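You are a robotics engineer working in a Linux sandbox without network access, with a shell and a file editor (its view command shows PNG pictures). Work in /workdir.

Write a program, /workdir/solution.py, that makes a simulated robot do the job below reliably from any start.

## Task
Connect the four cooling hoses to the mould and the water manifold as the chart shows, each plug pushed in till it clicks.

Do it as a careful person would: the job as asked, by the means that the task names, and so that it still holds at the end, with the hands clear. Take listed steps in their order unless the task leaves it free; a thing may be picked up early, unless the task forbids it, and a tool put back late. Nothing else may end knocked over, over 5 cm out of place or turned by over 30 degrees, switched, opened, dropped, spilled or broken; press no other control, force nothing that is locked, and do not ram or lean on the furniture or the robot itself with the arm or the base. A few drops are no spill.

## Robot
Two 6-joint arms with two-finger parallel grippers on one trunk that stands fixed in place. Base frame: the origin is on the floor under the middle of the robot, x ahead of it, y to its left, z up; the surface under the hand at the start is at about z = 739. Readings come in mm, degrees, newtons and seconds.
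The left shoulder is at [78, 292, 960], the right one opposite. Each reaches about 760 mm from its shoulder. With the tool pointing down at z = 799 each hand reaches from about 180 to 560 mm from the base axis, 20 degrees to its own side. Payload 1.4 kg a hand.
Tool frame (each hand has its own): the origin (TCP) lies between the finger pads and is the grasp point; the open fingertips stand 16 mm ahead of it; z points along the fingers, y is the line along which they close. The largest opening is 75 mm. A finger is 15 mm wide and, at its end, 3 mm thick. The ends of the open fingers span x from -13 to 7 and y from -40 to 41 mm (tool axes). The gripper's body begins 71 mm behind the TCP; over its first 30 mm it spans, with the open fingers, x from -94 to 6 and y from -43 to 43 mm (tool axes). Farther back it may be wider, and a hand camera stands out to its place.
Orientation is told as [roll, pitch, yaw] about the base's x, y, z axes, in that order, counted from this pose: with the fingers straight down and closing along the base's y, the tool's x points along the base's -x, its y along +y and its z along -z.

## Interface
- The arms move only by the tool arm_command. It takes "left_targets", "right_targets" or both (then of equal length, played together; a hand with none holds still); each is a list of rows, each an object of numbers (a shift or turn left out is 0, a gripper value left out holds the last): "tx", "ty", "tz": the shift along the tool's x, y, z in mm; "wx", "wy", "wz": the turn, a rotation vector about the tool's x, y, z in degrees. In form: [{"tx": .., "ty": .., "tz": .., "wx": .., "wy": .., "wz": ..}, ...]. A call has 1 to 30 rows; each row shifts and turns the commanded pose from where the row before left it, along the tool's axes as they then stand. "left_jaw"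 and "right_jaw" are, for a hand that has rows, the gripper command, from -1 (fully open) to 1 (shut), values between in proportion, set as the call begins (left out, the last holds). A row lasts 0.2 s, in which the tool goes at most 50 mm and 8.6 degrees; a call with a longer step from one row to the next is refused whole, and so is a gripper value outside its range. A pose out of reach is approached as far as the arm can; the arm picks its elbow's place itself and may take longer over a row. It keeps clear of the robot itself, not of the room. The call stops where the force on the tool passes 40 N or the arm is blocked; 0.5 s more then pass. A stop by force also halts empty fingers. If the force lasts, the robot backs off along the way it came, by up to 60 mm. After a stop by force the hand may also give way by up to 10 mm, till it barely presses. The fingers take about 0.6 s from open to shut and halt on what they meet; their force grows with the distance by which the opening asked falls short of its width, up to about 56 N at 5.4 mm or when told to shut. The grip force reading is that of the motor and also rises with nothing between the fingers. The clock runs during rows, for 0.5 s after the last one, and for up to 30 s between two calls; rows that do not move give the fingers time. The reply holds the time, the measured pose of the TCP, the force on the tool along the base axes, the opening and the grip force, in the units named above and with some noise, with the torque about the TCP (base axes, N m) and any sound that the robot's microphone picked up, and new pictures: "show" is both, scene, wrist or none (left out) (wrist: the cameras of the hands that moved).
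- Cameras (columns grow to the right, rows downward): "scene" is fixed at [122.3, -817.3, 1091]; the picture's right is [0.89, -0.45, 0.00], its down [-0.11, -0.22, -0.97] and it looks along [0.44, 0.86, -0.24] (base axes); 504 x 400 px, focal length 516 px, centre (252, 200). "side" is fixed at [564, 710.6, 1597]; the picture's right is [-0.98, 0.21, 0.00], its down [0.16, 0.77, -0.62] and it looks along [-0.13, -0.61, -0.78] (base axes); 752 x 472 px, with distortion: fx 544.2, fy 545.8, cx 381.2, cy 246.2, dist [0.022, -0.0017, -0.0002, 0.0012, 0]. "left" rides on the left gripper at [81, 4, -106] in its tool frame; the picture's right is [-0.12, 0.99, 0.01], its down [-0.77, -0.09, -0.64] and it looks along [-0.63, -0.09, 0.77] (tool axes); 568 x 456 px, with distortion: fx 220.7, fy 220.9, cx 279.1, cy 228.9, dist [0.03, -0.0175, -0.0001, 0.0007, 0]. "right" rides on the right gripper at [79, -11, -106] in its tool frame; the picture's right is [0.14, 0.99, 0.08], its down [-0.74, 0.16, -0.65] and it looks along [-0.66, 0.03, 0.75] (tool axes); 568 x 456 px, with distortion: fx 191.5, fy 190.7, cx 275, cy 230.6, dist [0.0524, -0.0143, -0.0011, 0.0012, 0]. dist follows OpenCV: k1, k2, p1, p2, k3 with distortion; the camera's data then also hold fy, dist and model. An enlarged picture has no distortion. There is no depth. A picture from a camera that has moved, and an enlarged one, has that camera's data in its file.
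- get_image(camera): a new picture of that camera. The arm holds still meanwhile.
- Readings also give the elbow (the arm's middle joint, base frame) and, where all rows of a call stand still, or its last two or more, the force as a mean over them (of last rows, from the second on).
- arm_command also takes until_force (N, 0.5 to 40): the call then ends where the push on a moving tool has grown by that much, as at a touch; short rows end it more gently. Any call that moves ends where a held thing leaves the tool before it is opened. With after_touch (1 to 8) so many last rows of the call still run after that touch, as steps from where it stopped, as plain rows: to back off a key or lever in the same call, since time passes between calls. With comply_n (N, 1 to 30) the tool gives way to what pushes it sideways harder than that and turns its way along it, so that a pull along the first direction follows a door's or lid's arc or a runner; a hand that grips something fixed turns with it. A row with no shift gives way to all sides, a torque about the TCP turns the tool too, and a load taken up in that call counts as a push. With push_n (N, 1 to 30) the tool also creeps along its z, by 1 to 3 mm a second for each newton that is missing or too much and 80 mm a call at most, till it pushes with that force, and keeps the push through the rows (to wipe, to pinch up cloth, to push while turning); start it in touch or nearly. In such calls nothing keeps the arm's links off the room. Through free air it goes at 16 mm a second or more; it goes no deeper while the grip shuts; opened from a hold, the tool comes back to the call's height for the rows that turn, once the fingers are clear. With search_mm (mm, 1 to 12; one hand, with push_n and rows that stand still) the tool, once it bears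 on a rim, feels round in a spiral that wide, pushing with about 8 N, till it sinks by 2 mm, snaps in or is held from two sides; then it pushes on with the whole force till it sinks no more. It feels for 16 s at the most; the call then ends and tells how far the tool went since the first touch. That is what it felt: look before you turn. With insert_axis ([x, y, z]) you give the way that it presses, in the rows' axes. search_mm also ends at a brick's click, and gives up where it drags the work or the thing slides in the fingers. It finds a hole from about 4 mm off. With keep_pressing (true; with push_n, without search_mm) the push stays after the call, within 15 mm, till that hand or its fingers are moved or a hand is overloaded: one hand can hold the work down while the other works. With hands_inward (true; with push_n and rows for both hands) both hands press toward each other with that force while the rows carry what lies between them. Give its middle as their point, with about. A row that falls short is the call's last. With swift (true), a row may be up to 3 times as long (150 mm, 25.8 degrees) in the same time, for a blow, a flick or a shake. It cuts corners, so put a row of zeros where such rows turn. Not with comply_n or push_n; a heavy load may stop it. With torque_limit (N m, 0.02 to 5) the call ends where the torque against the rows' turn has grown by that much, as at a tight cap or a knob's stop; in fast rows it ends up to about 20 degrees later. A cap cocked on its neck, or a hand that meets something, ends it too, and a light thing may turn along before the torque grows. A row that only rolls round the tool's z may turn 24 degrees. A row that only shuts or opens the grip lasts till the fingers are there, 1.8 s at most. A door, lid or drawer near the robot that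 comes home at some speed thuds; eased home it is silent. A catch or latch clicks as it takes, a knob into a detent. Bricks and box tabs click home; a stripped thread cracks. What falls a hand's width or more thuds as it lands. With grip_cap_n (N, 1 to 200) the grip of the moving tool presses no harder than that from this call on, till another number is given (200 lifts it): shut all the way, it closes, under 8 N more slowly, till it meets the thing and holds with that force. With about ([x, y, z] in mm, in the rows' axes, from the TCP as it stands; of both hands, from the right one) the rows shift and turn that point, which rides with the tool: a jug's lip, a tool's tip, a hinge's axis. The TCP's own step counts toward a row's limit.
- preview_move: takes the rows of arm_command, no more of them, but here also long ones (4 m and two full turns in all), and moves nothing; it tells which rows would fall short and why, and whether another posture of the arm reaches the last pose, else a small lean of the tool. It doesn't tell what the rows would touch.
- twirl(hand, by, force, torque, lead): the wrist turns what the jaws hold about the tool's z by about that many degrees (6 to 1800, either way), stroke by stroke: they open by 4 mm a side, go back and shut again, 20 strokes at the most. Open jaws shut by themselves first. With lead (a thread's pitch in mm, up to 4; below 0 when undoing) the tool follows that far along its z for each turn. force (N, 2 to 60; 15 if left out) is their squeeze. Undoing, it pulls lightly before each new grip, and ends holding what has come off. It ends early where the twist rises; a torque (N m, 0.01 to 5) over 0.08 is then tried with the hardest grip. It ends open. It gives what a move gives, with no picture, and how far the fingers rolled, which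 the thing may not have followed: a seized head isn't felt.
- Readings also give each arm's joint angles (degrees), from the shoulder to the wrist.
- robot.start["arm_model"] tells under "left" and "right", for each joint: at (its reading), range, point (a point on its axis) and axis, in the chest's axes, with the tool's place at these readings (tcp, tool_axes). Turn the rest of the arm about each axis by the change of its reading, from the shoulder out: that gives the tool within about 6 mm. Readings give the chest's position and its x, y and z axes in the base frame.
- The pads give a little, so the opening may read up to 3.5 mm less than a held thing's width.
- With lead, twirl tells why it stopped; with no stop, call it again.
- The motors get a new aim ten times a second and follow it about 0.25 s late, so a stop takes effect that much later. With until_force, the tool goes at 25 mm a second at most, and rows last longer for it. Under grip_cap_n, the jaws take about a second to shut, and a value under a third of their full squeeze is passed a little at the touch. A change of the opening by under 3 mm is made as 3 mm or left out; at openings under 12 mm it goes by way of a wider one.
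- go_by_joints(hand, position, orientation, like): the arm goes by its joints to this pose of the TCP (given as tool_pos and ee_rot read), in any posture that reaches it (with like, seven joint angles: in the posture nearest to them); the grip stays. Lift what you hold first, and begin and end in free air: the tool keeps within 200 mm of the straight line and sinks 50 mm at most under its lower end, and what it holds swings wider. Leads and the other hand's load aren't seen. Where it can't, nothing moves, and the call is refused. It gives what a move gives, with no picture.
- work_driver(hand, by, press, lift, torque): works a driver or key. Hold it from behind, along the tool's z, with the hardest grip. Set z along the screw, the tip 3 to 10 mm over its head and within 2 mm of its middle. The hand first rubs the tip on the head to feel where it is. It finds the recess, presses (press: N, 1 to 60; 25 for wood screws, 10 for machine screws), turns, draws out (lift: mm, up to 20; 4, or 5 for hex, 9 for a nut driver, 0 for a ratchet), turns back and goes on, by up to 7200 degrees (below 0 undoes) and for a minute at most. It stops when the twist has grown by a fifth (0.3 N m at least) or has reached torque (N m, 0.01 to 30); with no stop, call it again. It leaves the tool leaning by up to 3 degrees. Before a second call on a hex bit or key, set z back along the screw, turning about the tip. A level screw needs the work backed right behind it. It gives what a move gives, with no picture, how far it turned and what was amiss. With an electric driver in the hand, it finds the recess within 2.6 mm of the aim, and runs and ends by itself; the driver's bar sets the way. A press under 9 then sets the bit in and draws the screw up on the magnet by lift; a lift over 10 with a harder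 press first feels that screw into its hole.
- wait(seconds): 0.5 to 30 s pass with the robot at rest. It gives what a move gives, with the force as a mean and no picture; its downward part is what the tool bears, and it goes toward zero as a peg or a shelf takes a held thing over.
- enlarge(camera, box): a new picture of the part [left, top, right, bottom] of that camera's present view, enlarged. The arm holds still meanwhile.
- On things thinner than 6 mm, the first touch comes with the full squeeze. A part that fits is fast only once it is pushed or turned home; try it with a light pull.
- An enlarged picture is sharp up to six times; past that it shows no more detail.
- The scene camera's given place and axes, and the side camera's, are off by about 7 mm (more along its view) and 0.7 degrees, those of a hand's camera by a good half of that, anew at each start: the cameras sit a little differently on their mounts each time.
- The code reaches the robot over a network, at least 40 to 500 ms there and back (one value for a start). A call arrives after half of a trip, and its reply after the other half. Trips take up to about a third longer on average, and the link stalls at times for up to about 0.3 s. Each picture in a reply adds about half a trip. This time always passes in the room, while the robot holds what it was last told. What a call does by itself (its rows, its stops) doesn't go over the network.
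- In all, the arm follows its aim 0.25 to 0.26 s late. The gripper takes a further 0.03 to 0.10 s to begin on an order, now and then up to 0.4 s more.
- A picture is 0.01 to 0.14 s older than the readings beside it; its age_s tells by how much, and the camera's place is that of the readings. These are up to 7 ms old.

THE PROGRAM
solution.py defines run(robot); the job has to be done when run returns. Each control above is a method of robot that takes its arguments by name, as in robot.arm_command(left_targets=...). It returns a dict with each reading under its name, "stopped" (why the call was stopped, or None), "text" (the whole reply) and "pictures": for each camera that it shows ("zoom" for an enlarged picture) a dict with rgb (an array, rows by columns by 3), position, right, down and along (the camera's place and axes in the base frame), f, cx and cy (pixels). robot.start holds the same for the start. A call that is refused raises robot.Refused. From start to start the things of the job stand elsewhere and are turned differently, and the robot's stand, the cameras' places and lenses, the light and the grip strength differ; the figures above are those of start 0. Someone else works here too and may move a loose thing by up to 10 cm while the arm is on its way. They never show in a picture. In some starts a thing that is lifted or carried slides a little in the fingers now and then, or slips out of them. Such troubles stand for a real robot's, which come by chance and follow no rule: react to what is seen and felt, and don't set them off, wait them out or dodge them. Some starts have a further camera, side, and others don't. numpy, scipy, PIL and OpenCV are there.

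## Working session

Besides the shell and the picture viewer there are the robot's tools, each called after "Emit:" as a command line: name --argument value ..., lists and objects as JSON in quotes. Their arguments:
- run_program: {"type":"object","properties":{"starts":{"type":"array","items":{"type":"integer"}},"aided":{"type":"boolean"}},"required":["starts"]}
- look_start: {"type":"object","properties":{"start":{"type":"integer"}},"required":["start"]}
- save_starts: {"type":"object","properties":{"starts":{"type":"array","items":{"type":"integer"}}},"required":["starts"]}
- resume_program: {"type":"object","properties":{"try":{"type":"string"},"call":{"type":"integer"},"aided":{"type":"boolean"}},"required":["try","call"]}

Start 0 reads:
time_s: 0.0
left_tool_pos: [278.0, 184.6, 1026.1]
left_ee_rot: [-0.2, 0.3, 0.1]
left_contact_force: [-0.5, 0.4, -0.1]
left_ft_torque: [-0.01, 0.0, 0.02]
left_width: 75.0
left_finger_force: 0.1
left_joint angles: [23.7, 4.0, 0.0, 90.0, 86.2, 89.7, 23.7]
left_elbow: [95.0, 285.0, 1222.9]
right_tool_pos: [398.9, -300.6, 883.4]
right_ee_rot: [0.2, -0.1, -0.1]
right_contact_force: [0.3, 0.2, -0.1]
right_ft_torque: [0.0, 0.0, 0.0]
right_width: 75.0
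right_finger_force: 0.0
right_joint angles: [-0.2, 27.1, 0.0, 93.0, 59.8, 89.8, -0.1]
right_elbow: [200.0, -300.0, 1194.9]
chest position: [0.2, 0.1, 960.1]
chest axes: [[1.0, 0.0, 0.0], [0.0, 1.0, 0.0], [0.0, 0.0, 1.0]]
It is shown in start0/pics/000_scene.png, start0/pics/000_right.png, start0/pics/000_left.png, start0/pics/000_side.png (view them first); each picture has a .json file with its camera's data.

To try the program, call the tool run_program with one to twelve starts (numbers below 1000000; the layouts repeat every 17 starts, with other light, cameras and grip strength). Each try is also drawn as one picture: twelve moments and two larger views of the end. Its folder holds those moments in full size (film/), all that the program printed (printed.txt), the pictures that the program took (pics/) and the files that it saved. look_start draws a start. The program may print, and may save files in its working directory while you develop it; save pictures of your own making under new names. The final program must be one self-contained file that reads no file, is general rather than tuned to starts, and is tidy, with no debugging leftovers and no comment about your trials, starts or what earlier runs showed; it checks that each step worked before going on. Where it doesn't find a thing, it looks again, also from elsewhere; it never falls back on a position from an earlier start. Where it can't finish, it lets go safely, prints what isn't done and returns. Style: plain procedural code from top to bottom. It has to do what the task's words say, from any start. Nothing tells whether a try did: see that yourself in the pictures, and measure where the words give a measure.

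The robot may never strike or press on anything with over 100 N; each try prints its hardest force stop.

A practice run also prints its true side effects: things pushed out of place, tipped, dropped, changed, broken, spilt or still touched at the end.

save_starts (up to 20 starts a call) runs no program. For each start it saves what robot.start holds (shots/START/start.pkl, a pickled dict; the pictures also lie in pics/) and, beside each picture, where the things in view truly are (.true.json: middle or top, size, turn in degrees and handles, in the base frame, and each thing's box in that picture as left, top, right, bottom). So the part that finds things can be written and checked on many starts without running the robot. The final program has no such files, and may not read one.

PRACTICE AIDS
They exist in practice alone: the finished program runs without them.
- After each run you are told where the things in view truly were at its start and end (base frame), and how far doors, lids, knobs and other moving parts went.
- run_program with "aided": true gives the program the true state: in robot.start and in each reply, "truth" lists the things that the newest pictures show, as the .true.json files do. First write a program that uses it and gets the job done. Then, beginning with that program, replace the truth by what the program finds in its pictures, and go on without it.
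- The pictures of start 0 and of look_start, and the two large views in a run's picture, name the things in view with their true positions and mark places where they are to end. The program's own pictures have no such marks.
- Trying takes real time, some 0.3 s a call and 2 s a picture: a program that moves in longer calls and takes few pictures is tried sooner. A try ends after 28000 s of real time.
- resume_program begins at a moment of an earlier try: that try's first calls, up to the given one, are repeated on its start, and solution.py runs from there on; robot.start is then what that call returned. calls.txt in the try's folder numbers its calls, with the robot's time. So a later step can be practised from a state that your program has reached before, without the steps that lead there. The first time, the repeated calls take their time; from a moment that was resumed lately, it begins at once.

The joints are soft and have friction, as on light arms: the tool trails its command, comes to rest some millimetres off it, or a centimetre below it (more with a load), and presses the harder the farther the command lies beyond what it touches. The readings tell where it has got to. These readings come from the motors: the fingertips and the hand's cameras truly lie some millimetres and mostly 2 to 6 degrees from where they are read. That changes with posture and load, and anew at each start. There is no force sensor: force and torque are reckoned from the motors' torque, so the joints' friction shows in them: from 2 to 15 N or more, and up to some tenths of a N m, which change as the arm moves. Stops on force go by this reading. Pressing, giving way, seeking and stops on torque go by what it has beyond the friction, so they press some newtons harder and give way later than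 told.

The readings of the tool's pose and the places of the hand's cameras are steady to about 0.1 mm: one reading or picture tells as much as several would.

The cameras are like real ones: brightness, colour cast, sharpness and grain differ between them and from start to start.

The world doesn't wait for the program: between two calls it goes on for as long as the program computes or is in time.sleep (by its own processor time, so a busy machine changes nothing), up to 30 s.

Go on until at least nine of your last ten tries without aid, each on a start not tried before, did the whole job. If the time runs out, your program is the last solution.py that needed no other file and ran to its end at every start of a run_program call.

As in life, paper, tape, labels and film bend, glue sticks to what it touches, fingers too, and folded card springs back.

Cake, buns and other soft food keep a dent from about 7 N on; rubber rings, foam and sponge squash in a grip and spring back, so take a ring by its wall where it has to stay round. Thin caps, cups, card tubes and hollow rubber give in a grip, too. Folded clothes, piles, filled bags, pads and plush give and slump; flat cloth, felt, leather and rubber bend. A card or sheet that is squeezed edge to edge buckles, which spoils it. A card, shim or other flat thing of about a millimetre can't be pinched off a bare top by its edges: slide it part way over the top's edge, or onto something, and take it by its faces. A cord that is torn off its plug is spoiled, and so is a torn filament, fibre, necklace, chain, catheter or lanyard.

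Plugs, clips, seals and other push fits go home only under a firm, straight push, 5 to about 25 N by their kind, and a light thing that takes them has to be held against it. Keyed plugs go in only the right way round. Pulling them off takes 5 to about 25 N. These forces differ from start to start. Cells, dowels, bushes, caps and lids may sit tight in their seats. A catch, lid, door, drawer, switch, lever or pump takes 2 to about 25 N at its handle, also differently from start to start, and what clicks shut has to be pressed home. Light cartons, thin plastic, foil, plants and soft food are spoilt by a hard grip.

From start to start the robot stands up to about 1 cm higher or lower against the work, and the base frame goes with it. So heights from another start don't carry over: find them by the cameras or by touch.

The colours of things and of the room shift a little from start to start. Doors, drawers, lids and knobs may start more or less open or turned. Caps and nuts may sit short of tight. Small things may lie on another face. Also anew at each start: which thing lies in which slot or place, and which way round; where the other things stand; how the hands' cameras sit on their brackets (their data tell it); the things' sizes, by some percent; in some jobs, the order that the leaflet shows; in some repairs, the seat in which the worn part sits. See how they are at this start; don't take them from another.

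```bash
cd /workdir; ls -laR . | head -50; for f in start0/pics/*.json; do echo $f; cat $f; echo; done; nproc; free -g; python3 -c "import cv2, scipy, numpy; print(cv2.__version__, scipy.__version__, numpy.__version__)"; pip list 2>/dev/null
```

```text
.:
total 16
drwxr-xr-x  4 agent agent 4096 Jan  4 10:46 .
drwxr-xr-x 22 root  root  4096 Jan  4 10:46 ..
drwxr-xr-x  2 agent agent 4096 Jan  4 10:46 pics
drwxr-xr-x  3 agent agent 4096 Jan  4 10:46 start0

./pics:
total 8
drwxr-xr-x 2 agent agent 4096 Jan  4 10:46 .
drwxr-xr-x 4 agent agent 4096 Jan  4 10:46 ..

./start0:
total 12
drwxr-xr-x 3 agent agent 4096 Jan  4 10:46 .
drwxr-xr-x 4 agent agent 4096 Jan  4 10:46 ..
drwxr-xr-x 2 agent agent 4096 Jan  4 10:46 pics

./start0/pics:
total 1512
drwxr-xr-x 2 agent agent   4096 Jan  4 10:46 .
drwxr-xr-x 3 agent agent   4096 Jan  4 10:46 ..
-rw-r--r-- 1 agent agent    275 Jan  1  1970 000_left.json
-rw-r--r-- 1 agent agent 363330 Jan  1  1970 000_left.png
-rw-r--r-- 1 agent agent    275 Jan  1  1970 000_right.json
-rw-r--r-- 1 agent agent 319924 Jan  1  1970 000_right.png
-rw-r--r-- 1 agent agent    197 Jan  1  1970 000_scene.json
-rw-r--r-- 1 agent agent 350015 Jan  1  1970 000_scene.png
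-rw-r--r-- 1 agent agent    274 Jan  1  1970 000_side.json
-rw-r--r-- 1 agent agent 480057 Jan  1  1970 000_side.png
start0/pics/000_left.json
{"position": [196.6, 188.8, 1133.5], "right": [0.1225, 0.9923, -0.0156], "down": [0.7679, -0.0848, 0.6349], "along": [0.6287, -0.0897, -0.7724], "f": 220.7, "cx": 279.1, "cy": 228.9, "fy": 220.9, "dist": [0.03, -0.0175, -0.0001, 0.0007, 0], "model": "radial", "age_s": 0.042}
start0/pics/000_right.json
{"position": [318.7, -312.8, 990.6], "right": [-0.1366, 0.9878, -0.0748], "down": [0.7416, 0.152, 0.6534], "along": [0.6568, 0.0338, -0.7534], "f": 191.5, "cx": 275.0, "cy": 230.6, "fy": 190.7, "dist": [0.0524, -0.0143, -0.0011, 0.0012, 0], "model": "radial", "age_s": 0.036}
start0/pics/000_scene.json
{"position": [122.3, -817.3, 1091.0], "right": [0.8918, -0.4525, 0.0], "down": [-0.1108, -0.2184, -0.9696], "along": [0.4387, 0.8646, -0.2449], "f": 515.8, "cx": 252.0, "cy": 200.0, "age_s": 0.021}
start0/pics/000_side.json
{"position": [564.0, 710.6, 1597.0], "right": [-0.9781, 0.2079, 0.0], "down": [0.1627, 0.7654, -0.6227], "along": [-0.1295, -0.6091, -0.7825], "f": 544.2, "cx": 381.2, "cy": 246.2, "fy": 545.8, "dist": [0.022, -0.0017, -0.0002, 0.0012, 0], "model": "radial", "age_s": 0.036}
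2
               total        used        free      shared  buff/cache   available
Mem:               3           0           3           0           0           3
Swap:              0           0           0
4.12.0 1.16.1 2.3.5
```

View /workdir/start0/pics/000_scene.png

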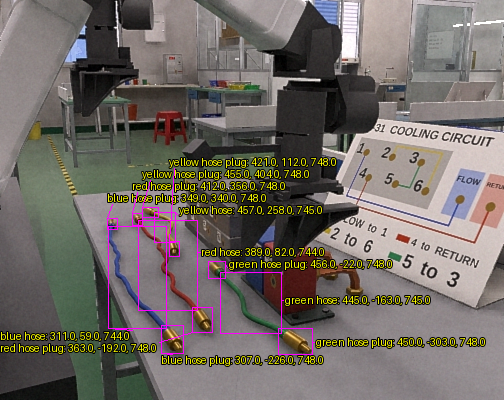

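View /workdir/start0/pics/000_side.png

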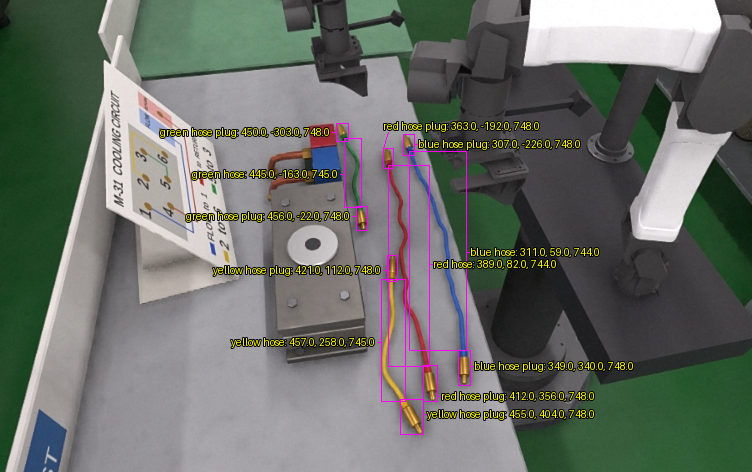

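View /workdir/start0/pics/000_left.png

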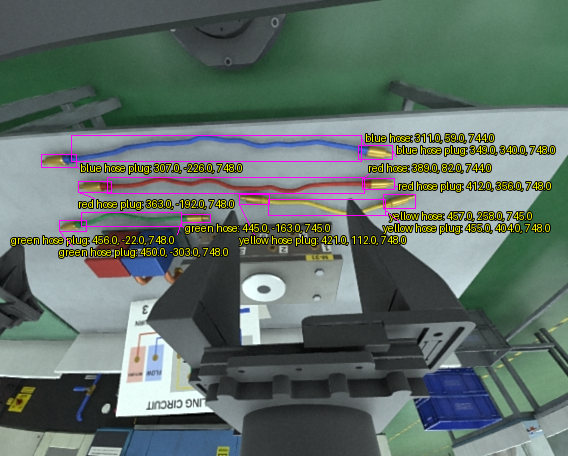

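View /workdir/start0/pics/000_right.png

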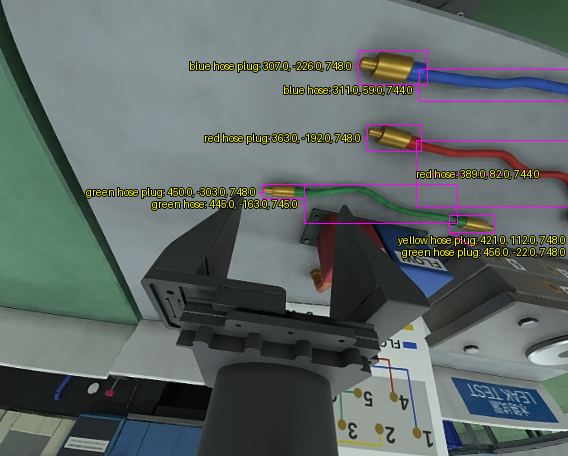

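Emit:
save_starts --starts '[0,1,2,3,4,5,6,7,8,9,10,11,12,13,14,15,16,17,18,19]'

```text
shots/0: start.pkl, pics/000_scene.true.json, pics/000_right.true.json, pics/000_left.true.json, pics/000_side.true.json
shots/1: start.pkl, pics/000_scene.true.json, pics/000_right.true.json, pics/000_left.true.json, pics/000_side.true.json
shots/2: start.pkl, pics/000_scene.true.json, pics/000_right.true.json, pics/000_left.true.json, pics/000_side.true.json
shots/3: start.pkl, pics/000_scene.true.json, pics/000_right.true.json, pics/000_left.true.json, pics/000_side.true.json
shots/4: start.pkl, pics/000_scene.true.json, pics/000_right.true.json, pics/000_left.true.json, pics/000_side.true.json
shots/5: start.pkl, pics/000_scene.true.json, pics/000_right.true.json, pics/000_left.true.json, pics/000_side.true.json
shots/6: start.pkl, pics/000_scene.true.json, pics/000_right.true.json, pics/000_left.true.json, pics/000_side.true.json
shots/7: start.pkl, pics/000_scene.true.json, pics/000_right.true.json, pics/000_left.true.json, pics/000_side.true.json
shots/8: start.pkl, pics/000_scene.true.json, pics/000_right.true.json, pics/000_left.true.json, pics/000_side.true.json
shots/9: start.pkl, pics/000_scene.true.json, pics/000_right.true.json, pics/000_left.true.json, pics/000_side.true.json
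shots/10: start.pkl, pics/000_scene.true.json, pics/000_right.true.json, pics/000_left.true.json, pics/000_side.true.json
shots/11: start.pkl, pics/000_scene.true.json, pics/000_right.true.json, pics/000_left.true.json, pics/000_side.true.json
shots/12: start.pkl, pics/000_scene.true.json, pics/000_right.true.json, pics/000_left.true.json, pics/000_side.true.json
shots/13: start.pkl, pics/000_scene.true.json, pics/000_right.true.json, pics/000_left.true.json, pics/000_side.true.json
shots/14: start.pkl, pics/000_scene.true.json, pics/000_right.true.json, pics/000_left.true.json, pics/000_side.true.json
shots/15: start.pkl, pics/000_scene.true.json, pics/000_right.true.json, pics/000_left.true.json, pics/000_side.true.json
shots/16: start.pkl, pics/000_scene.true.json, pics/000_right.true.json, pics/000_left.true.json, pics/000_side.true.json
shots/17: start.pkl, pics/000_scene.true.json, pics/000_right.true.json, pics/000_left.true.json, pics/000_side.true.json
shots/18: start.pkl, pics/000_scene.true.json, pics/000_right.true.json, pics/000_left.true.json, pics/000_side.true.json
shots/19: start.pkl, pics/000_scene.true.json, pics/000_right.true.json, pics/000_left.true.json, pics/000_side.true.json
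```

```bash
cd /workdir; ls shots/0 shots/0/pics; ls shots/*/pics | grep -c side.png; for f in shots/0/pics/*true.json; do echo $f; cat $f; echo; done; python3 -c "
import pickle
s=pickle.load(open('shots/0/start.pkl','rb'))
for k,v in s.items():
    if k=='pictures':
        for c,p in v.items():
            print(c,{a:(b if a!='rgb' else b.shape) for a,b in p.items()})
    else: print(k,':',v)
"
```

```text
shots/0:
pics
start.pkl

shots/0/pics:
000_left.json
000_left.png
000_left.true.json
000_right.json
000_right.png
000_right.true.json
000_scene.json
000_scene.png
000_scene.true.json
000_side.json
000_side.png
000_side.true.json
20
shots/0/pics/000_left.true.json
{"time_s": 0.0, "things": [{"name": "blue hose", "centre": [311.0, 59.0, 744.0], "corners": [[307.0, -199.0, 748.0], [342.0, 315.0, 748.0], [342.0, 315.0, 748.0], [307.0, -199.0, 748.0]], "top_z": 748.0, "box": [71, 135, 361, 161]}, {"name": "blue hose plug", "centre": [349.0, 340.0, 748.0], "size": [19.0, 19.0, 58.0], "yaw": -16.0, "tilt": 90, "foot_top_z": [737.0, 759.0], "box": [358, 145, 392, 159]}, {"name": "blue hose plug", "centre": [307.0, -226.0, 748.0], "size": [19.0, 19.0, 58.0], "yaw": -180.0, "tilt": 90, "foot_top_z": [737.0, 759.0], "box": [41, 154, 76, 167]}, {"name": "red hose", "centre": [389.0, 82.0, 744.0], "corners": [[410.0, 329.0, 748.0], [410.0, 329.0, 748.0], [365.0, -165.0, 748.0], [365.0, -165.0, 748.0]], "top_z": 748.0, "box": [107, 177, 364, 193]}, {"name": "red hose plug", "centre": [412.0, 356.0, 748.0], "size": [19.0, 19.0, 58.0], "yaw": -4.0, "tilt": 90, "foot_top_z": [739.0, 758.0], "box": [362, 178, 394, 189]}, {"name": "red hose plug", "centre": [363.0, -192.0, 748.0], "size": [19.0, 19.0, 58.0], "yaw": 167.0, "tilt": 90, "foot_top_z": [739.0, 758.0], "box": [78, 181, 111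, 192]}, {"name": "yellow hose", "centre": [457.0, 258.0, 745.0], "corners": [[462.0, 378.0, 748.0], [462.0, 378.0, 748.0], [428.0, 138.0, 748.0], [428.0, 138.0, 748.0]], "top_z": 748.0, "box": [268, 199, 385, 215]}, {"name": "yellow hose plug", "centre": [455.0, 404.0, 748.0], "size": [19.0, 19.0, 58.0], "yaw": -164.0, "tilt": 90, "foot_top_z": [739.0, 758.0], "box": [383, 194, 415, 208]}, {"name": "yellow hose plug", "centre": [421.0, 112.0, 748.0], "size": [19.0, 19.0, 58.0], "yaw": -14.0, "tilt": 90, "foot_top_z": [739.0, 758.0], "box": [239, 194, 269, 204]}, {"name": "green hose", "centre": [445.0, -163.0, 745.0], "corners": [[446.0, -276.0, 748.0], [454.0, -49.0, 748.0], [454.0, -49.0, 748.0], [446.0, -276.0, 748.0]], "top_z": 748.0, "box": [81, 212, 181, 226]}, {"name": "green hose plug", "centre": [456.0, -22.0, 748.0], "size": [19.0, 19.0, 58.0], "yaw": 177.0, "tilt": 90, "foot_top_z": [738.0, 758.0], "box": [181, 214, 210, 222]}, {"name": "green hose plug", "centre": [450.0, -303.0, 748.0], "size": [19.0, 19.0, 58.0], "yaw": 7.0, "tilt": 90, "foot_top_z": [738.0, 758.0], "box": [59, 220, 86, 231]}]}
shots/0/pics/000_right.true.json
{"time_s": 0.0, "things": [{"name": "blue hose", "centre": [311.0, 59.0, 744.0], "corners": [[307.0, -199.0, 748.0], [342.0, 315.0, 748.0], [342.0, 315.0, 748.0], [307.0, -199.0, 748.0]], "top_z": 748.0, "box": [419, 69, 586, 101]}, {"name": "blue hose plug", "centre": [349.0, 340.0, 748.0], "size": [19.0, 19.0, 58.0], "yaw": -16.0, "tilt": 90, "foot_top_z": [737.0, 759.0]}, {"name": "blue hose plug", "centre": [307.0, -226.0, 748.0], "size": [19.0, 19.0, 58.0], "yaw": -180.0, "tilt": 90, "foot_top_z": [737.0, 759.0], "box": [358, 50, 427, 84]}, {"name": "red hose", "centre": [389.0, 82.0, 744.0], "corners": [[410.0, 329.0, 748.0], [410.0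, 329.0, 748.0], [365.0, -165.0, 748.0], [365.0, -165.0, 748.0]], "top_z": 748.0, "box": [416, 140, 588, 206]}, {"name": "red hose plug", "centre": [412.0, 356.0, 748.0], "size": [19.0, 19.0, 58.0], "yaw": -4.0, "tilt": 90, "foot_top_z": [739.0, 758.0]}, {"name": "red hose plug", "centre": [363.0, -192.0, 748.0], "size": [19.0, 19.0, 58.0], "yaw": 167.0, "tilt": 90, "foot_top_z": [739.0, 758.0], "box": [367, 124, 421, 151]}, {"name": "yellow hose", "centre": [457.0, 258.0, 745.0], "corners": [[462.0, 378.0, 748.0], [462.0, 378.0, 748.0], [428.0, 138.0, 748.0], [428.0, 138.0, 748.0]], "top_z": 748.0}, {"name": "yellow hose plug", "centre": [455.0, 404.0, 748.0], "size": [19.0, 19.0, 58.0], "yaw": -164.0, "tilt": 90, "foot_top_z": [739.0, 758.0]}, {"name": "yellow hose plug", "centre": [421.0, 112.0, 748.0], "size": [19.0, 19.0, 58.0], "yaw": -14.0, "tilt": 90, "foot_top_z": [739.0, 758.0], "box": [568, 209, 588, 229]}, {"name": "green hose", "centre": [445.0, -163.0, 745.0], "corners": [[446.0, -276.0, 748.0], [454.0, -49.0, 748.0], [454.0, -49.0, 748.0], [446.0, -276.0, 748.0]], "top_z": 748.0, "box": [304, 184, 457, 223]}, {"name": "green hose plug", "centre": [456.0, -22.0, 748.0], "size": [19.0, 19.0, 58.0], "yaw": 177.0, "tilt": 90, "foot_top_z": [738.0, 758.0], "box": [449, 215, 494, 232]}, {"name": "green hose plug", "centre": [450.0, -303.0, 748.0], "size": [19.0, 19.0, 58.0], "yaw": 7.0, "tilt": 90, "foot_top_z": [738.0, 758.0], "box": [262, 184, 304, 198]}]}
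shots/0/pics/000_scene.true.json
{"time_s": 0.0, "things": [{"name": "blue hose", "centre": [311.0, 59.0, 744.0], "corners": [[307.0, -199.0, 748.0], [342.0, 315.0, 748.0], [342.0, 315.0, 748.0], [307.0, -199.0, 748.0]], "top_z": 748.0, "box": [108, 226, 166, 328]}, {"name": "blue hose plug", "centre": [349.0, 340.0, 748.0], "size": [19.0, 19.0, 58.0], "yaw": -16.0, "tilt": 90, "foot_top_z": [737.0, 759.0], "box": [107, 218, 117, 229]}, {"name": "blue hose plug", "centre": [307.0, -226.0, 748.0], "size": [19.0, 19.0, 58.0], "yaw": -180.0, "tilt": 90, "foot_top_z": [737.0, 759.0], "box": [161, 325, 183, 353]}, {"name": "red hose", "centre": [389.0, 82.0, 744.0], "corners": [[410.0, 329.0, 748.0], [410.0, 329.0, 748.0], [365.0, -165.0, 748.0], [365.0, -165.0, 748.0]], "top_z": 748.0, "box": [138, 220, 197, 310]}, {"name": "red hose plug", "centre": [412.0, 356.0, 748.0], "size": [19.0, 19.0, 58.0], "yaw": -4.0, "tilt": 90, "foot_top_z": [739.0, 758.0], "box": [132, 213, 142, 225]}, {"name": "red hose plug", "centre": [363.0, -192.0, 748.0], "size": [19.0, 19.0, 58.0], "yaw": 167.0, "tilt": 90, "foot_top_z": [739.0, 758.0], "box": [192, 307, 212, 332]}, {"name": "yellow hose", "centre": [457.0, 258.0, 745.0], "corners": [[462.0, 378.0, 748.0], [462.0, 378.0, 748.0], [428.0, 138.0, 748.0], [428.0, 138.0, 748.0]], "top_z": 748.0, "box": [154, 212, 175, 242]}, {"name": "yellow hose plug", "centre": [455.0, 404.0, 748.0], "size": [19.0, 19.0, 58.0], "yaw": -164.0, "tilt": 90, "foot_top_z": [739.0, 758.0], "box": [142, 207, 158, 217]}, {"name": "yellow hose plug", "centre": [421.0, 112.0, 748.0], "size": [19.0, 19.0, 58.0], "yaw": -14.0, "tilt": 90, "foot_top_z": [739.0, 758.0], "box": [169, 241, 179, 256]}, {"name": "green hose", "centre": [445.0, -163.0, 745.0], "corners": [[446.0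, -276.0, 748.0], [454.0, -49.0, 748.0], [454.0, -49.0, 748.0], [446.0, -276.0, 748.0]], "top_z": 748.0, "box": [220, 272, 281, 333]}, {"name": "green hose plug", "centre": [456.0, -22.0, 748.0], "size": [19.0, 19.0, 58.0], "yaw": 177.0, "tilt": 90, "foot_top_z": [738.0, 758.0], "box": [208, 261, 225, 278]}, {"name": "green hose plug", "centre": [450.0, -303.0, 748.0], "size": [19.0, 19.0, 58.0], "yaw": 7.0, "tilt": 90, "foot_top_z": [738.0, 758.0], "box": [278, 328, 312, 354]}]}
shots/0/pics/000_side.true.json
{"time_s": 0.0, "things": [{"name": "blue hose", "centre": [311.0, 59.0, 744.0], "corners": [[307.0, -199.0, 748.0], [342.0, 315.0, 748.0], [342.0, 315.0, 748.0], [307.0, -199.0, 748.0]], "top_z": 748.0, "box": [409, 151, 466, 350]}, {"name": "blue hose plug", "centre": [349.0, 340.0, 748.0], "size": [19.0, 19.0, 58.0], "yaw": -16.0, "tilt": 90, "foot_top_z": [737.0, 759.0], "box": [458, 350, 470, 385]}, {"name": "blue hose plug", "centre": [307.0, -226.0, 748.0], "size": [19.0, 19.0, 58.0], "yaw": -180.0, "tilt": 90, "foot_top_z": [737.0, 759.0], "box": [403, 134, 414, 155]}, {"name": "red hose", "centre": [389.0, 82.0, 744.0], "corners": [[410.0, 329.0, 748.0], [410.0, 329.0, 748.0], [365.0, -165.0, 748.0], [365.0, -165.0, 748.0]], "top_z": 748.0, "box": [388, 165, 429, 366]}, {"name": "red hose plug", "centre": [412.0, 356.0, 748.0], "size": [19.0, 19.0, 58.0], "yaw": -4.0, "tilt": 90, "foot_top_z": [739.0, 758.0], "box": [423, 365, 437, 401]}, {"name": "red hose plug", "centre": [363.0, -192.0, 748.0], "size": [19.0, 19.0, 58.0], "yaw": 167.0, "tilt": 90, "foot_top_z": [739.0, 758.0], "box": [383, 148, 393, 168]}, {"name": "yellow hose", "centre": [457.0, 258.0, 745.0], "corners": [[462.0, 378.0, 748.0], [462.0, 378.0, 748.0], [428.0, 138.0, 748.0], [428.0, 138.0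, 748.0]], "top_z": 748.0, "box": [381, 279, 405, 401]}, {"name": "yellow hose plug", "centre": [455.0, 404.0, 748.0], "size": [19.0, 19.0, 58.0], "yaw": -164.0, "tilt": 90, "foot_top_z": [739.0, 758.0], "box": [400, 399, 423, 434]}, {"name": "yellow hose plug", "centre": [421.0, 112.0, 748.0], "size": [19.0, 19.0, 58.0], "yaw": -14.0, "tilt": 90, "foot_top_z": [739.0, 758.0], "box": [387, 255, 397, 281]}, {"name": "green hose", "centre": [445.0, -163.0, 745.0], "corners": [[446.0, -276.0, 748.0], [454.0, -49.0, 748.0], [454.0, -49.0, 748.0], [446.0, -276.0, 748.0]], "top_z": 748.0, "box": [344, 138, 361, 207]}, {"name": "green hose plug", "centre": [456.0, -22.0, 748.0], "size": [19.0, 19.0, 58.0], "yaw": 177.0, "tilt": 90, "foot_top_z": [738.0, 758.0], "box": [356, 206, 367, 230]}, {"name": "green hose plug", "centre": [450.0, -303.0, 748.0], "size": [19.0, 19.0, 58.0], "yaw": 7.0, "tilt": 90, "foot_top_z": [738.0, 758.0], "box": [336, 123, 348, 141]}]}
stopped : None
text : time_s: 0.0
left_tool_pos: [278.0, 184.6, 1026.1]
left_ee_rot: [-0.2, 0.3, 0.1]
left_contact_force: [-0.5, 0.4, -0.1]
left_ft_torque: [-0.01, 0.0, 0.02]
left_width: 75.0
left_finger_force: 0.1
left_joint angles: [23.7, 4.0, 0.0, 90.0, 86.2, 89.7, 23.7]
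left_elbow: [95.0, 285.0, 1222.9]
right_tool_pos: [398.9, -300.6, 883.4]
right_ee_rot: [0.2, -0.1, -0.1]
right_contact_force: [0.3, 0.2, -0.1]
right_ft_torque: [0.0, 0.0, 0.0]
right_width: 75.0
right_finger_force: 0.0
right_joint angles: [-0.2, 27.1, 0.0, 93.0, 59.8, 89.8, -0.1]
right_elbow: [200.0, -300.0, 1194.9]
chest position: [0.2, 0.1, 960.1]
chest axes: [[1.0, 0.0, 0.0], [0.0, 1.0, 0.0], [0.0, 0.0, 1.0]]
time_s : 0.0
left_tool_pos : [278.0, 184.6, 1026.1]
left_ee_rot : [-0.2, 0.3, 0.1]
left_contact_force : [-0.5, 0.4, -0.1]
left_ft_torque : [-0.01, 0.0, 0.02]
left_width : 75.0
left_finger_force : 0.1
left_joint angles : [23.7, 4.0, 0.0, 90.0, 86.2, 89.7, 23.7]
left_elbow : [95.0, 285.0, 1222.9]
right_tool_pos : [398.9, -300.6, 883.4]
right_ee_rot : [0.2, -0.1, -0.1]
right_contact_force : [0.3, 0.2, -0.1]
right_ft_torque : [0.0, 0.0, 0.0]
right_width : 75.0
right_finger_force : 0.0
right_joint angles : [-0.2, 27.1, 0.0, 93.0, 59.8, 89.8, -0.1]
right_elbow : [200.0, -300.0, 1194.9]
chest position : [0.2, 0.1, 960.1]
chest axes : [[1.0, 0.0, 0.0], [0.0, 1.0, 0.0], [0.0, 0.0, 1.0]]
scene {'position': array([ 122.3, -817.3, 1091. ]), 'right': array([ 0.8918, -0.4525,  0.    ]), 'down': array([-0.1108, -0.2184, -0.9696]), 'along': array([ 0.4387,  0.8646, -0.2449]), 'f': 515.8, 'cx': 252.0, 'cy': 200.0, 'age_s': 0.021, 'rgb': (400, 504, 3)}
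right {'position': array([ 318.7, -312.8,  990.6]), 'right': array([-0.1366,  0.9878, -0.0748]), 'down': array([0.7416, 0.152 , 0.6534]), 'along': array([ 0.6568,  0.0338, -0.7534]), 'f': 191.5, 'cx': 275.0, 'cy': 230.6, 'fy': 190.7, 'dist': array([ 0.0524, -0.0143, -0.0011,  0.0012,  0.    ]), 'model': 'radial', 'age_s': 0.036, 'rgb': (456, 568, 3)}
left {'position': array([ 196.6,  188.8, 1133.5]), 'right': array([ 0.1225,  0.9923, -0.0156]), 'down': array([ 0.7679, -0.0848,  0.6349]), 'along': array([ 0.6287, -0.0897, -0.7724]), 'f': 220.7, 'cx': 279.1, 'cy': 228.9, 'fy': 220.9, 'dist': array([ 0.03  , -0.0175, -0.0001,  0.0007,  0.    ]), 'model': 'radial', 'age_s': 0.042, 'rgb': (456, 568, 3)}
side {'position': array([ 564. ,  710.6, 1597. ]), 'right': array([-0.9781,  0.2079,  0.    ]), 'down': array([ 0.1627,  0.7654, -0.6227]), 'along': array([-0.1295, -0.6091, -0.7825]), 'f': 544.2, 'cx': 381.2, 'cy': 246.2, 'fy': 545.8, 'dist': array([ 0.022 , -0.0017, -0.0002,  0.0012,  0.    ]), 'model': 'radial', 'age_s': 0.036, 'rgb': (472, 752, 3)}
arm_model : {'left': {'at': [23.65, 3.98, 0.0, 89.98, 86.2, 89.74, 23.7], 'range': [[-148.0, 173.0], [-88.0, 118.0], [0.0, 0.0], [2.0, 175.0], [-88.0, 88.0], [2.0, 178.0], [-118.0, 118.0]], 'point': [[60.0, 300.0, -40.9], [78.3, 292.0, 0.0], [78.3, 292.0, 0.0], [95.1, 284.6, 263.4], [322.8, 184.9, 306.3], [358.8, 169.2, 232.2], [322.4, 184.9, 197.0]], 'axis': [[0.0, 0.0, -1.0], [0.4012, 0.916, 0.0], [0.0, 0.0, 0.0], [0.4012, 0.916, 0.0], [0.4012, 0.916, 0.0], [0.916, -0.4012, -0.0028], [0.0044, 0.003, 1.0]], 'slides': [False, False, False, False, False, False, False], 'tcp': [277.9, 184.5, 66.2], 'tool_axes': [[-1.0, -0.0009, 0.0044], [-0.0009, 1.0, -0.003], [-0.0044, -0.003, -1.0]]}, 'right': {'at': [-0.18, 27.14, 0.0, 93.03, 59.76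, 89.83, -0.12], 'range': [[-148.0, 173.0], [-88.0, 118.0], [0.0, 0.0], [2.0, 175.0], [-88.0, 88.0], [2.0, 178.0], [-118.0, 118.0]], 'point': [[60.0, -300.0, -40.9], [80.0, -300.0, 0.0], [80.0, -300.0, 0.0], [200.4, -300.4, 234.9], [442.4, -301.2, 163.7], [482.0, -301.3, 89.7], [442.5, -301.1, 54.4]], 'axis': [[0.0, 0.0, 1.0], [0.0032, 1.0, 0.0], [0.0, 0.0, 0.0], [0.0032, 1.0, 0.0], [0.0032, 1.0, 0.0], [-1.0, 0.0032, -0.0012], [0.0012, 0.003, -1.0]], 'slides': [False, False, False, False, False, False, False], 'tcp': [398.7, -300.7, -76.7], 'tool_axes': [[-1.0, 0.0011, -0.0012], [0.0011, 1.0, 0.003], [0.0012, 0.003, -1.0]]}}
```

```bash
cd /workdir; mkdir -p view; cat > mont.py <<'E'
import sys,cv2,numpy as np
def mont(ims,cols,w=None,labels=None):
    if w is None: w=max(i.shape[1] for i in ims)
    out=[cv2.resize(i,(w,int(i.shape[0]*w/i.shape[1])),interpolation=cv2.INTER_AREA if i.shape[1]>w else cv2.INTER_CUBIC) for i in ims]
    h=max(i.shape[0] for i in out)
    rows=(len(out)+cols-1)//cols
    M=np.zeros((rows*h,cols*w,3),np.uint8)
    for k,i in enumerate(out):
        if i.ndim==2: i=np.dstack([i]*3)
        i=i.copy()
        if labels: cv2.putText(i,str(labels[k]),(3,14),0,0.5,(0,255,255),1)
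        M[k//cols*h:k//cols*h+i.shape[0],k%cols*w:k%cols*w+w]=i
    return M
if __name__=='__main__':
    out,cols,w=sys.argv[1],int(sys.argv[2]),int(sys.argv[3])
    fs=sys.argv[4:]
    cv2.imwrite(out,mont([cv2.imread(f) for f in fs],cols,w,[f.replace('/pics','')[-28:-4] for f in fs]))
E
python3 mont.py view/a.png 3 600 shots/{0,1,2,3,4,5,6,7,8}/pics/000_scene.png
python3 mont.py view/b.png 3 600 shots/{0,1,2,3,4,5,6,7,8}/pics/000_side.png
python3 - <<'E'
import pickle,json,numpy as np
for i in range(20):
    s=pickle.load(open(f'shots/{i}/start.pkl','rb'))
    print(i,s['left_tool_pos'],s['right_tool_pos'],s['chest position'])
    for c,p in s['pictures'].items():
        print('   ',c,p['position'],p['along'],p['f'],p['rgb'].shape)
E
```

```text
0 [278.0, 184.6, 1026.1] [398.9, -300.6, 883.4] [0.2, 0.1, 960.1]
    scene [ 122.3 -817.3 1091. ] [ 0.4387  0.8646 -0.2449] 515.8 (400, 504, 3)
    right [ 318.7 -312.8  990.6] [ 0.6568  0.0338 -0.7534] 191.5 (456, 568, 3)
    left [ 196.6  188.8 1133.5] [ 0.6287 -0.0897 -0.7724] 220.7 (456, 568, 3)
    side [ 564.   710.6 1597. ] [-0.1295 -0.6091 -0.7825] 544.2 (472, 752, 3)
1 [246.3, 114.5, 1030.7] [398.1, -300.6, 883.6] [-0.1, 0.2, 960.1]
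    scene [  74.5  777.1 1197.3] [ 0.3851 -0.8528 -0.3526] 476.9 (400, 504, 3)
    right [ 316.3 -312.9  990.2] [ 0.6451  0.1014 -0.7574] 197.5 (456, 568, 3)
    left [ 164.1  121.5 1135.2] [ 0.5429 -0.0541 -0.838 ] 211.5 (456, 568, 3)
    side [ 118.9 1369.5 1791.6] [ 0.1786 -0.802  -0.5699] 643.0 (472, 752, 3)
2 [274.0, 191.5, 1026.1] [399.0, -297.9, 883.2] [0.1, -0.1, 960.0]
    scene [  52.2 1517.7 1833. ] [ 0.1873 -0.8054 -0.5624] 549.5 (400, 504, 3)
    right [ 312.8 -301.9  987.2] [ 0.6279  0.0557 -0.7763] 227.5 (456, 568, 3)
    left [ 194.1  195.6 1130.6] [ 0.6603 -0.1127 -0.7425] 223.2 (456, 568, 3)
    side [ 245.9 -228.7 1888.7] [ 0.2352  0.2194 -0.9469] 649.4 (472, 752, 3)
3 [297.9, 152.4, 1017.0] [262.0, -77.3, 1016.5] [-0.0, 0.2, 960.1]
    scene [ 455.6 -490.5 1707.7] [-0.0363  0.4831 -0.8748] 464.1 (400, 504, 3)
    right [ 177.6  -80.6 1120.4] [ 0.6725  0.0153 -0.7399] 230.4 (456, 568, 3)
    left [ 208.4  155.3 1126.1] [ 0.6714 -0.0777 -0.737 ] 200.5 (456, 568, 3)
    side [-470.  1589.2 2275.7] [ 0.391  -0.6742 -0.6266] 630.3 (472, 752, 3)
4 [260.2, 80.1, 1025.6] [284.4, -173.0, 1024.9] [0.0, 0.1, 959.9]
    scene [ 182.   960.  1675.2] [ 0.1806 -0.7402 -0.6476] 549.5 (400, 504, 3)
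    right [ 198.1 -176.3 1131.5] [ 0.5434  0.0938 -0.8342] 163.1 (456, 568, 3)
    left [ 178.3   89.8 1130.1] [ 0.5772 -0.1002 -0.8104] 188.6 (456, 568, 3)
    side [  31.  1685.4 2186. ] [ 0.183  -0.7731 -0.6073] 636.6 (472, 752, 3)
5 [305.3, 135.0, 1012.8] [254.8, -97.2, 1012.0] [0.1, 0.2, 959.8]
    scene [-142.3 -955.7 1564.6] [ 0.4683  0.7085 -0.5279] 549.5 (400, 504, 3)
    right [ 171.6  -99.9 1121. ] [ 0.5438  0.058  -0.8371] 223.6 (456, 568, 3)
    left [ 224.5  140.4 1118.4] [ 0.6012 -0.0623 -0.7967] 237.4 (456, 568, 3)
    side [ 177.8  826.9 1396.1] [ 0.211  -0.7958 -0.5676] 565.3 (472, 752, 3)
6 [306.2, 301.8, 1028.3] [308.4, -247.9, 1027.8] [-0.1, 0.1, 960.1]
    scene [  14.8 -922.4 1253.4] [ 0.4912  0.7767 -0.3944] 485.9 (400, 504, 3)
    right [ 226.1 -257.9 1136.6] [ 0.6608 -0.0059 -0.7505] 223.2 (456, 568, 3)
    left [ 221.9  310.1 1134.8] [ 0.6502  0.002  -0.7598] 249.5 (456, 568, 3)
    side [  48.1  314.7 1691.8] [ 0.3384 -0.4978 -0.7985] 646.7 (472, 752, 3)
7 [300.5, 144.9, 1024.4] [256.4, -92.0, 1024.6] [-0.1, -0.1, 959.9]
    scene [ 249.  -626.3 1533.5] [ 0.2317  0.6664 -0.7087] 444.1 (400, 504, 3)
    right [ 173.7 -105.3 1132.7] [ 0.6137  0.0741 -0.786 ] 232.1 (456, 568, 3)
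    left [ 219.1  153.3 1129. ] [ 0.6595 -0.0685 -0.7486] 240.3 (456, 568, 3)
    side [ 228.1  974.6 1759.5] [ 0.1531 -0.686  -0.7113] 649.4 (472, 752, 3)
8 [282.9, 276.1, 1011.4] [397.9, -302.3, 883.1] [0.2, 0.0, 960.1]
    scene [ -54.8 -868.3 2320.9] [ 0.3466  0.4974 -0.7953] 549.5 (400, 504, 3)
    right [ 311.5 -304.9  989.5] [ 0.6346  0.0848 -0.7682] 173.9 (456, 568, 3)
    left [ 194.7  282.1 1119.5] [ 0.5677 -0.1056 -0.8164] 182.5 (456, 568, 3)
    side [ 543.9 1016.8 2012. ] [-0.0244 -0.5653 -0.8245] 642.0 (472, 752, 3)
9 [257.3, 92.0, 1022.9] [280.0, -179.2, 1022.1] [-0.4, 0.0, 960.0]
    scene [ 401.2 -855.4 1420.4] [ 0.0678  0.8056 -0.5886] 448.9 (400, 504, 3)
    right [ 194.9 -193.2 1132.6] [ 0.6634  0.0216 -0.7479] 193.9 (456, 568, 3)
    left [ 179.2  101.2 1128.2] [ 0.5879 -0.048  -0.8076] 213.7 (456, 568, 3)
    side [ 107.6  763.8 1420.6] [ 0.3295 -0.7589 -0.5617] 599.8 (472, 752, 3)
10 [317.2, 233.5, 1029.8] [398.2, -300.3, 882.8] [0.0, 0.0, 960.1]
    scene [ 266.7 -497.2 1651.1] [ 0.2507  0.5547 -0.7934] 428.8 (400, 504, 3)
    right [ 315.8 -312.6  991. ] [ 0.5587  0.0209 -0.8292] 191.1 (456, 568, 3)
    left [ 232.8  248.  1134.6] [ 0.6605 -0.0616 -0.7483] 197.1 (456, 568, 3)
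    side [ 388.2  780.  1617.4] [ 0.0404 -0.6    -0.799 ] 503.6 (472, 752, 3)
11 [288.4, 168.1, 1027.2] [397.4, -299.6, 882.9] [0.0, -0.1, 959.9]
    scene [ -70.2 1009.6 1595.5] [ 0.4015 -0.7078 -0.5812] 549.5 (400, 504, 3)
    right [ 315.2 -309.1  988.5] [ 0.6337 -0.0033 -0.7736] 176.9 (456, 568, 3)
    left [ 203.8  182.  1136.9] [ 0.6292 -0.01   -0.7771] 250.8 (456, 568, 3)
    side [-432.3 1690.9 2058.9] [ 0.4038 -0.7305 -0.5508] 649.4 (472, 752, 3)
12 [259.2, 87.0, 1021.3] [252.5, -104.1, 1020.7] [-0.0, 0.1, 960.0]
    scene [ 415.4 -850.1 1412.7] [ 0.0795  0.8217 -0.5643] 463.3 (400, 504, 3)
    right [ 167.3 -115.5 1127.5] [ 0.5767  0.0939 -0.8116] 186.7 (456, 568, 3)
    left [ 172.3   89.  1126.5] [ 0.6502 -0.0812 -0.7554] 223.4 (456, 568, 3)
    side [ -183.5 -1379.4  1766.5] [ 0.4342  0.7431 -0.5092] 636.6 (472, 752, 3)
13 [303.4, 140.5, 1016.6] [257.0, -91.2, 1016.4] [0.1, 0.1, 960.2]
    scene [ 159.9 -971.9 1885.5] [ 0.2535  0.6444 -0.7215] 549.5 (400, 504, 3)
    right [ 171.1 -105.4 1125.6] [ 0.5995  0.0175 -0.8002] 220.2 (456, 568, 3)
    left [ 214.9  148.8 1125.4] [ 0.6715 -0.0067 -0.741 ] 237.5 (456, 568, 3)
    side [ 506.4  644.5 1639.3] [-0.1306 -0.5969 -0.7916] 550.9 (472, 752, 3)
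14 [282.3, 182.3, 1025.3] [397.0, -299.2, 883.2] [-0.1, -0.1, 959.9]
    scene [ 510.2  804.6 1533.6] [-0.0775 -0.6914 -0.7183] 472.4 (400, 504, 3)
    right [ 314.3 -307.   991.6] [ 0.5574  0.0113 -0.8302] 215.3 (456, 568, 3)
    left [ 198.6  189.2 1129.7] [ 0.6271 -0.0522 -0.7772] 188.8 (456, 568, 3)
    side [ 357.7 -561.7 1664.2] [ 0.1118  0.5685 -0.8151] 523.7 (472, 752, 3)
15 [282.7, 178.2, 1022.3] [266.8, -56.5, 1021.2] [0.0, -0.0, 960.0]
    scene [ 425.9   28.7 1811.2] [ 0.0077  0.0166 -0.9998] 389.1 (400, 504, 3)
    right [ 180.4  -70.8 1129.2] [ 0.6428  0.0338 -0.7653] 219.4 (456, 568, 3)
    left [ 198.6  184.6 1129.6] [ 0.6286 -0.075  -0.7741] 222.0 (456, 568, 3)
    side [-265.9 1241.  1888.9] [ 0.3766 -0.6809 -0.6281] 662.5 (472, 752, 3)
16 [299.5, 149.2, 1028.5] [252.5, -103.6, 1029.2] [0.1, -0.0, 960.0]
    scene [ -122.3 -1027.4  2284.7] [ 0.3294  0.5297 -0.7816] 549.5 (400, 504, 3)
    right [ 169.9 -109.8 1135.8] [ 0.5868  0.0796 -0.8058] 213.9 (456, 568, 3)
    left [ 216.2  153.3 1137.9] [ 0.5609 -0.0877 -0.8232] 218.0 (456, 568, 3)
    side [ 343.7 -658.6 1716.4] [ 0.1217  0.566  -0.8154] 573.8 (472, 752, 3)
17 [292.0, 159.5, 1026.4] [398.4, -299.4, 883.0] [0.0, 0.2, 960.0]
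    scene [ 529.7   48.2 1879. ] [-0.1281 -0.0163 -0.9916] 466.4 (400, 504, 3)
    right [ 315.9 -311.8  987.5] [ 0.5429  0.0961 -0.8342] 220.2 (456, 568, 3)
    left [ 214.6  168.7 1132.1] [ 0.5363 -0.1038 -0.8376] 192.4 (456, 568, 3)
    side [ 379.3 -599.7 1616.9] [ 0.0748  0.6118 -0.7875] 507.6 (472, 752, 3)
18 [296.7, 148.1, 1029.7] [398.0, -299.5, 883.2] [0.1, 0.1, 960.0]
    scene [  71.8  791.  1139.6] [ 0.4133 -0.8665 -0.2798] 485.4 (400, 504, 3)
    right [ 311.  -306.4  989.3] [ 0.5683  0.1023 -0.8164] 176.9 (456, 568, 3)
    left [ 211.8  157.6 1133.8] [ 0.6014 -0.0918 -0.7937] 183.8 (456, 568, 3)
    side [  61.1 1231.8 1968.3] [ 0.2419 -0.7088 -0.6626] 649.4 (472, 752, 3)
19 [274.6, 190.0, 1026.0] [399.8, -302.0, 883.0] [0.1, 0.1, 959.9]
    scene [ 179.2 -938.3 1820.7] [ 0.2196  0.693  -0.6867] 549.5 (400, 504, 3)
    right [ 317.  -310.3  989.2] [ 0.583  -0.0172 -0.8123] 226.5 (456, 568, 3)
    left [ 185.8  194.3 1134. ] [ 0.624  -0.0302 -0.7808] 204.3 (456, 568, 3)
    side [ 214.  1072.2 1808.5] [ 0.1255 -0.7008 -0.7022] 630.3 (472, 752, 3)
```

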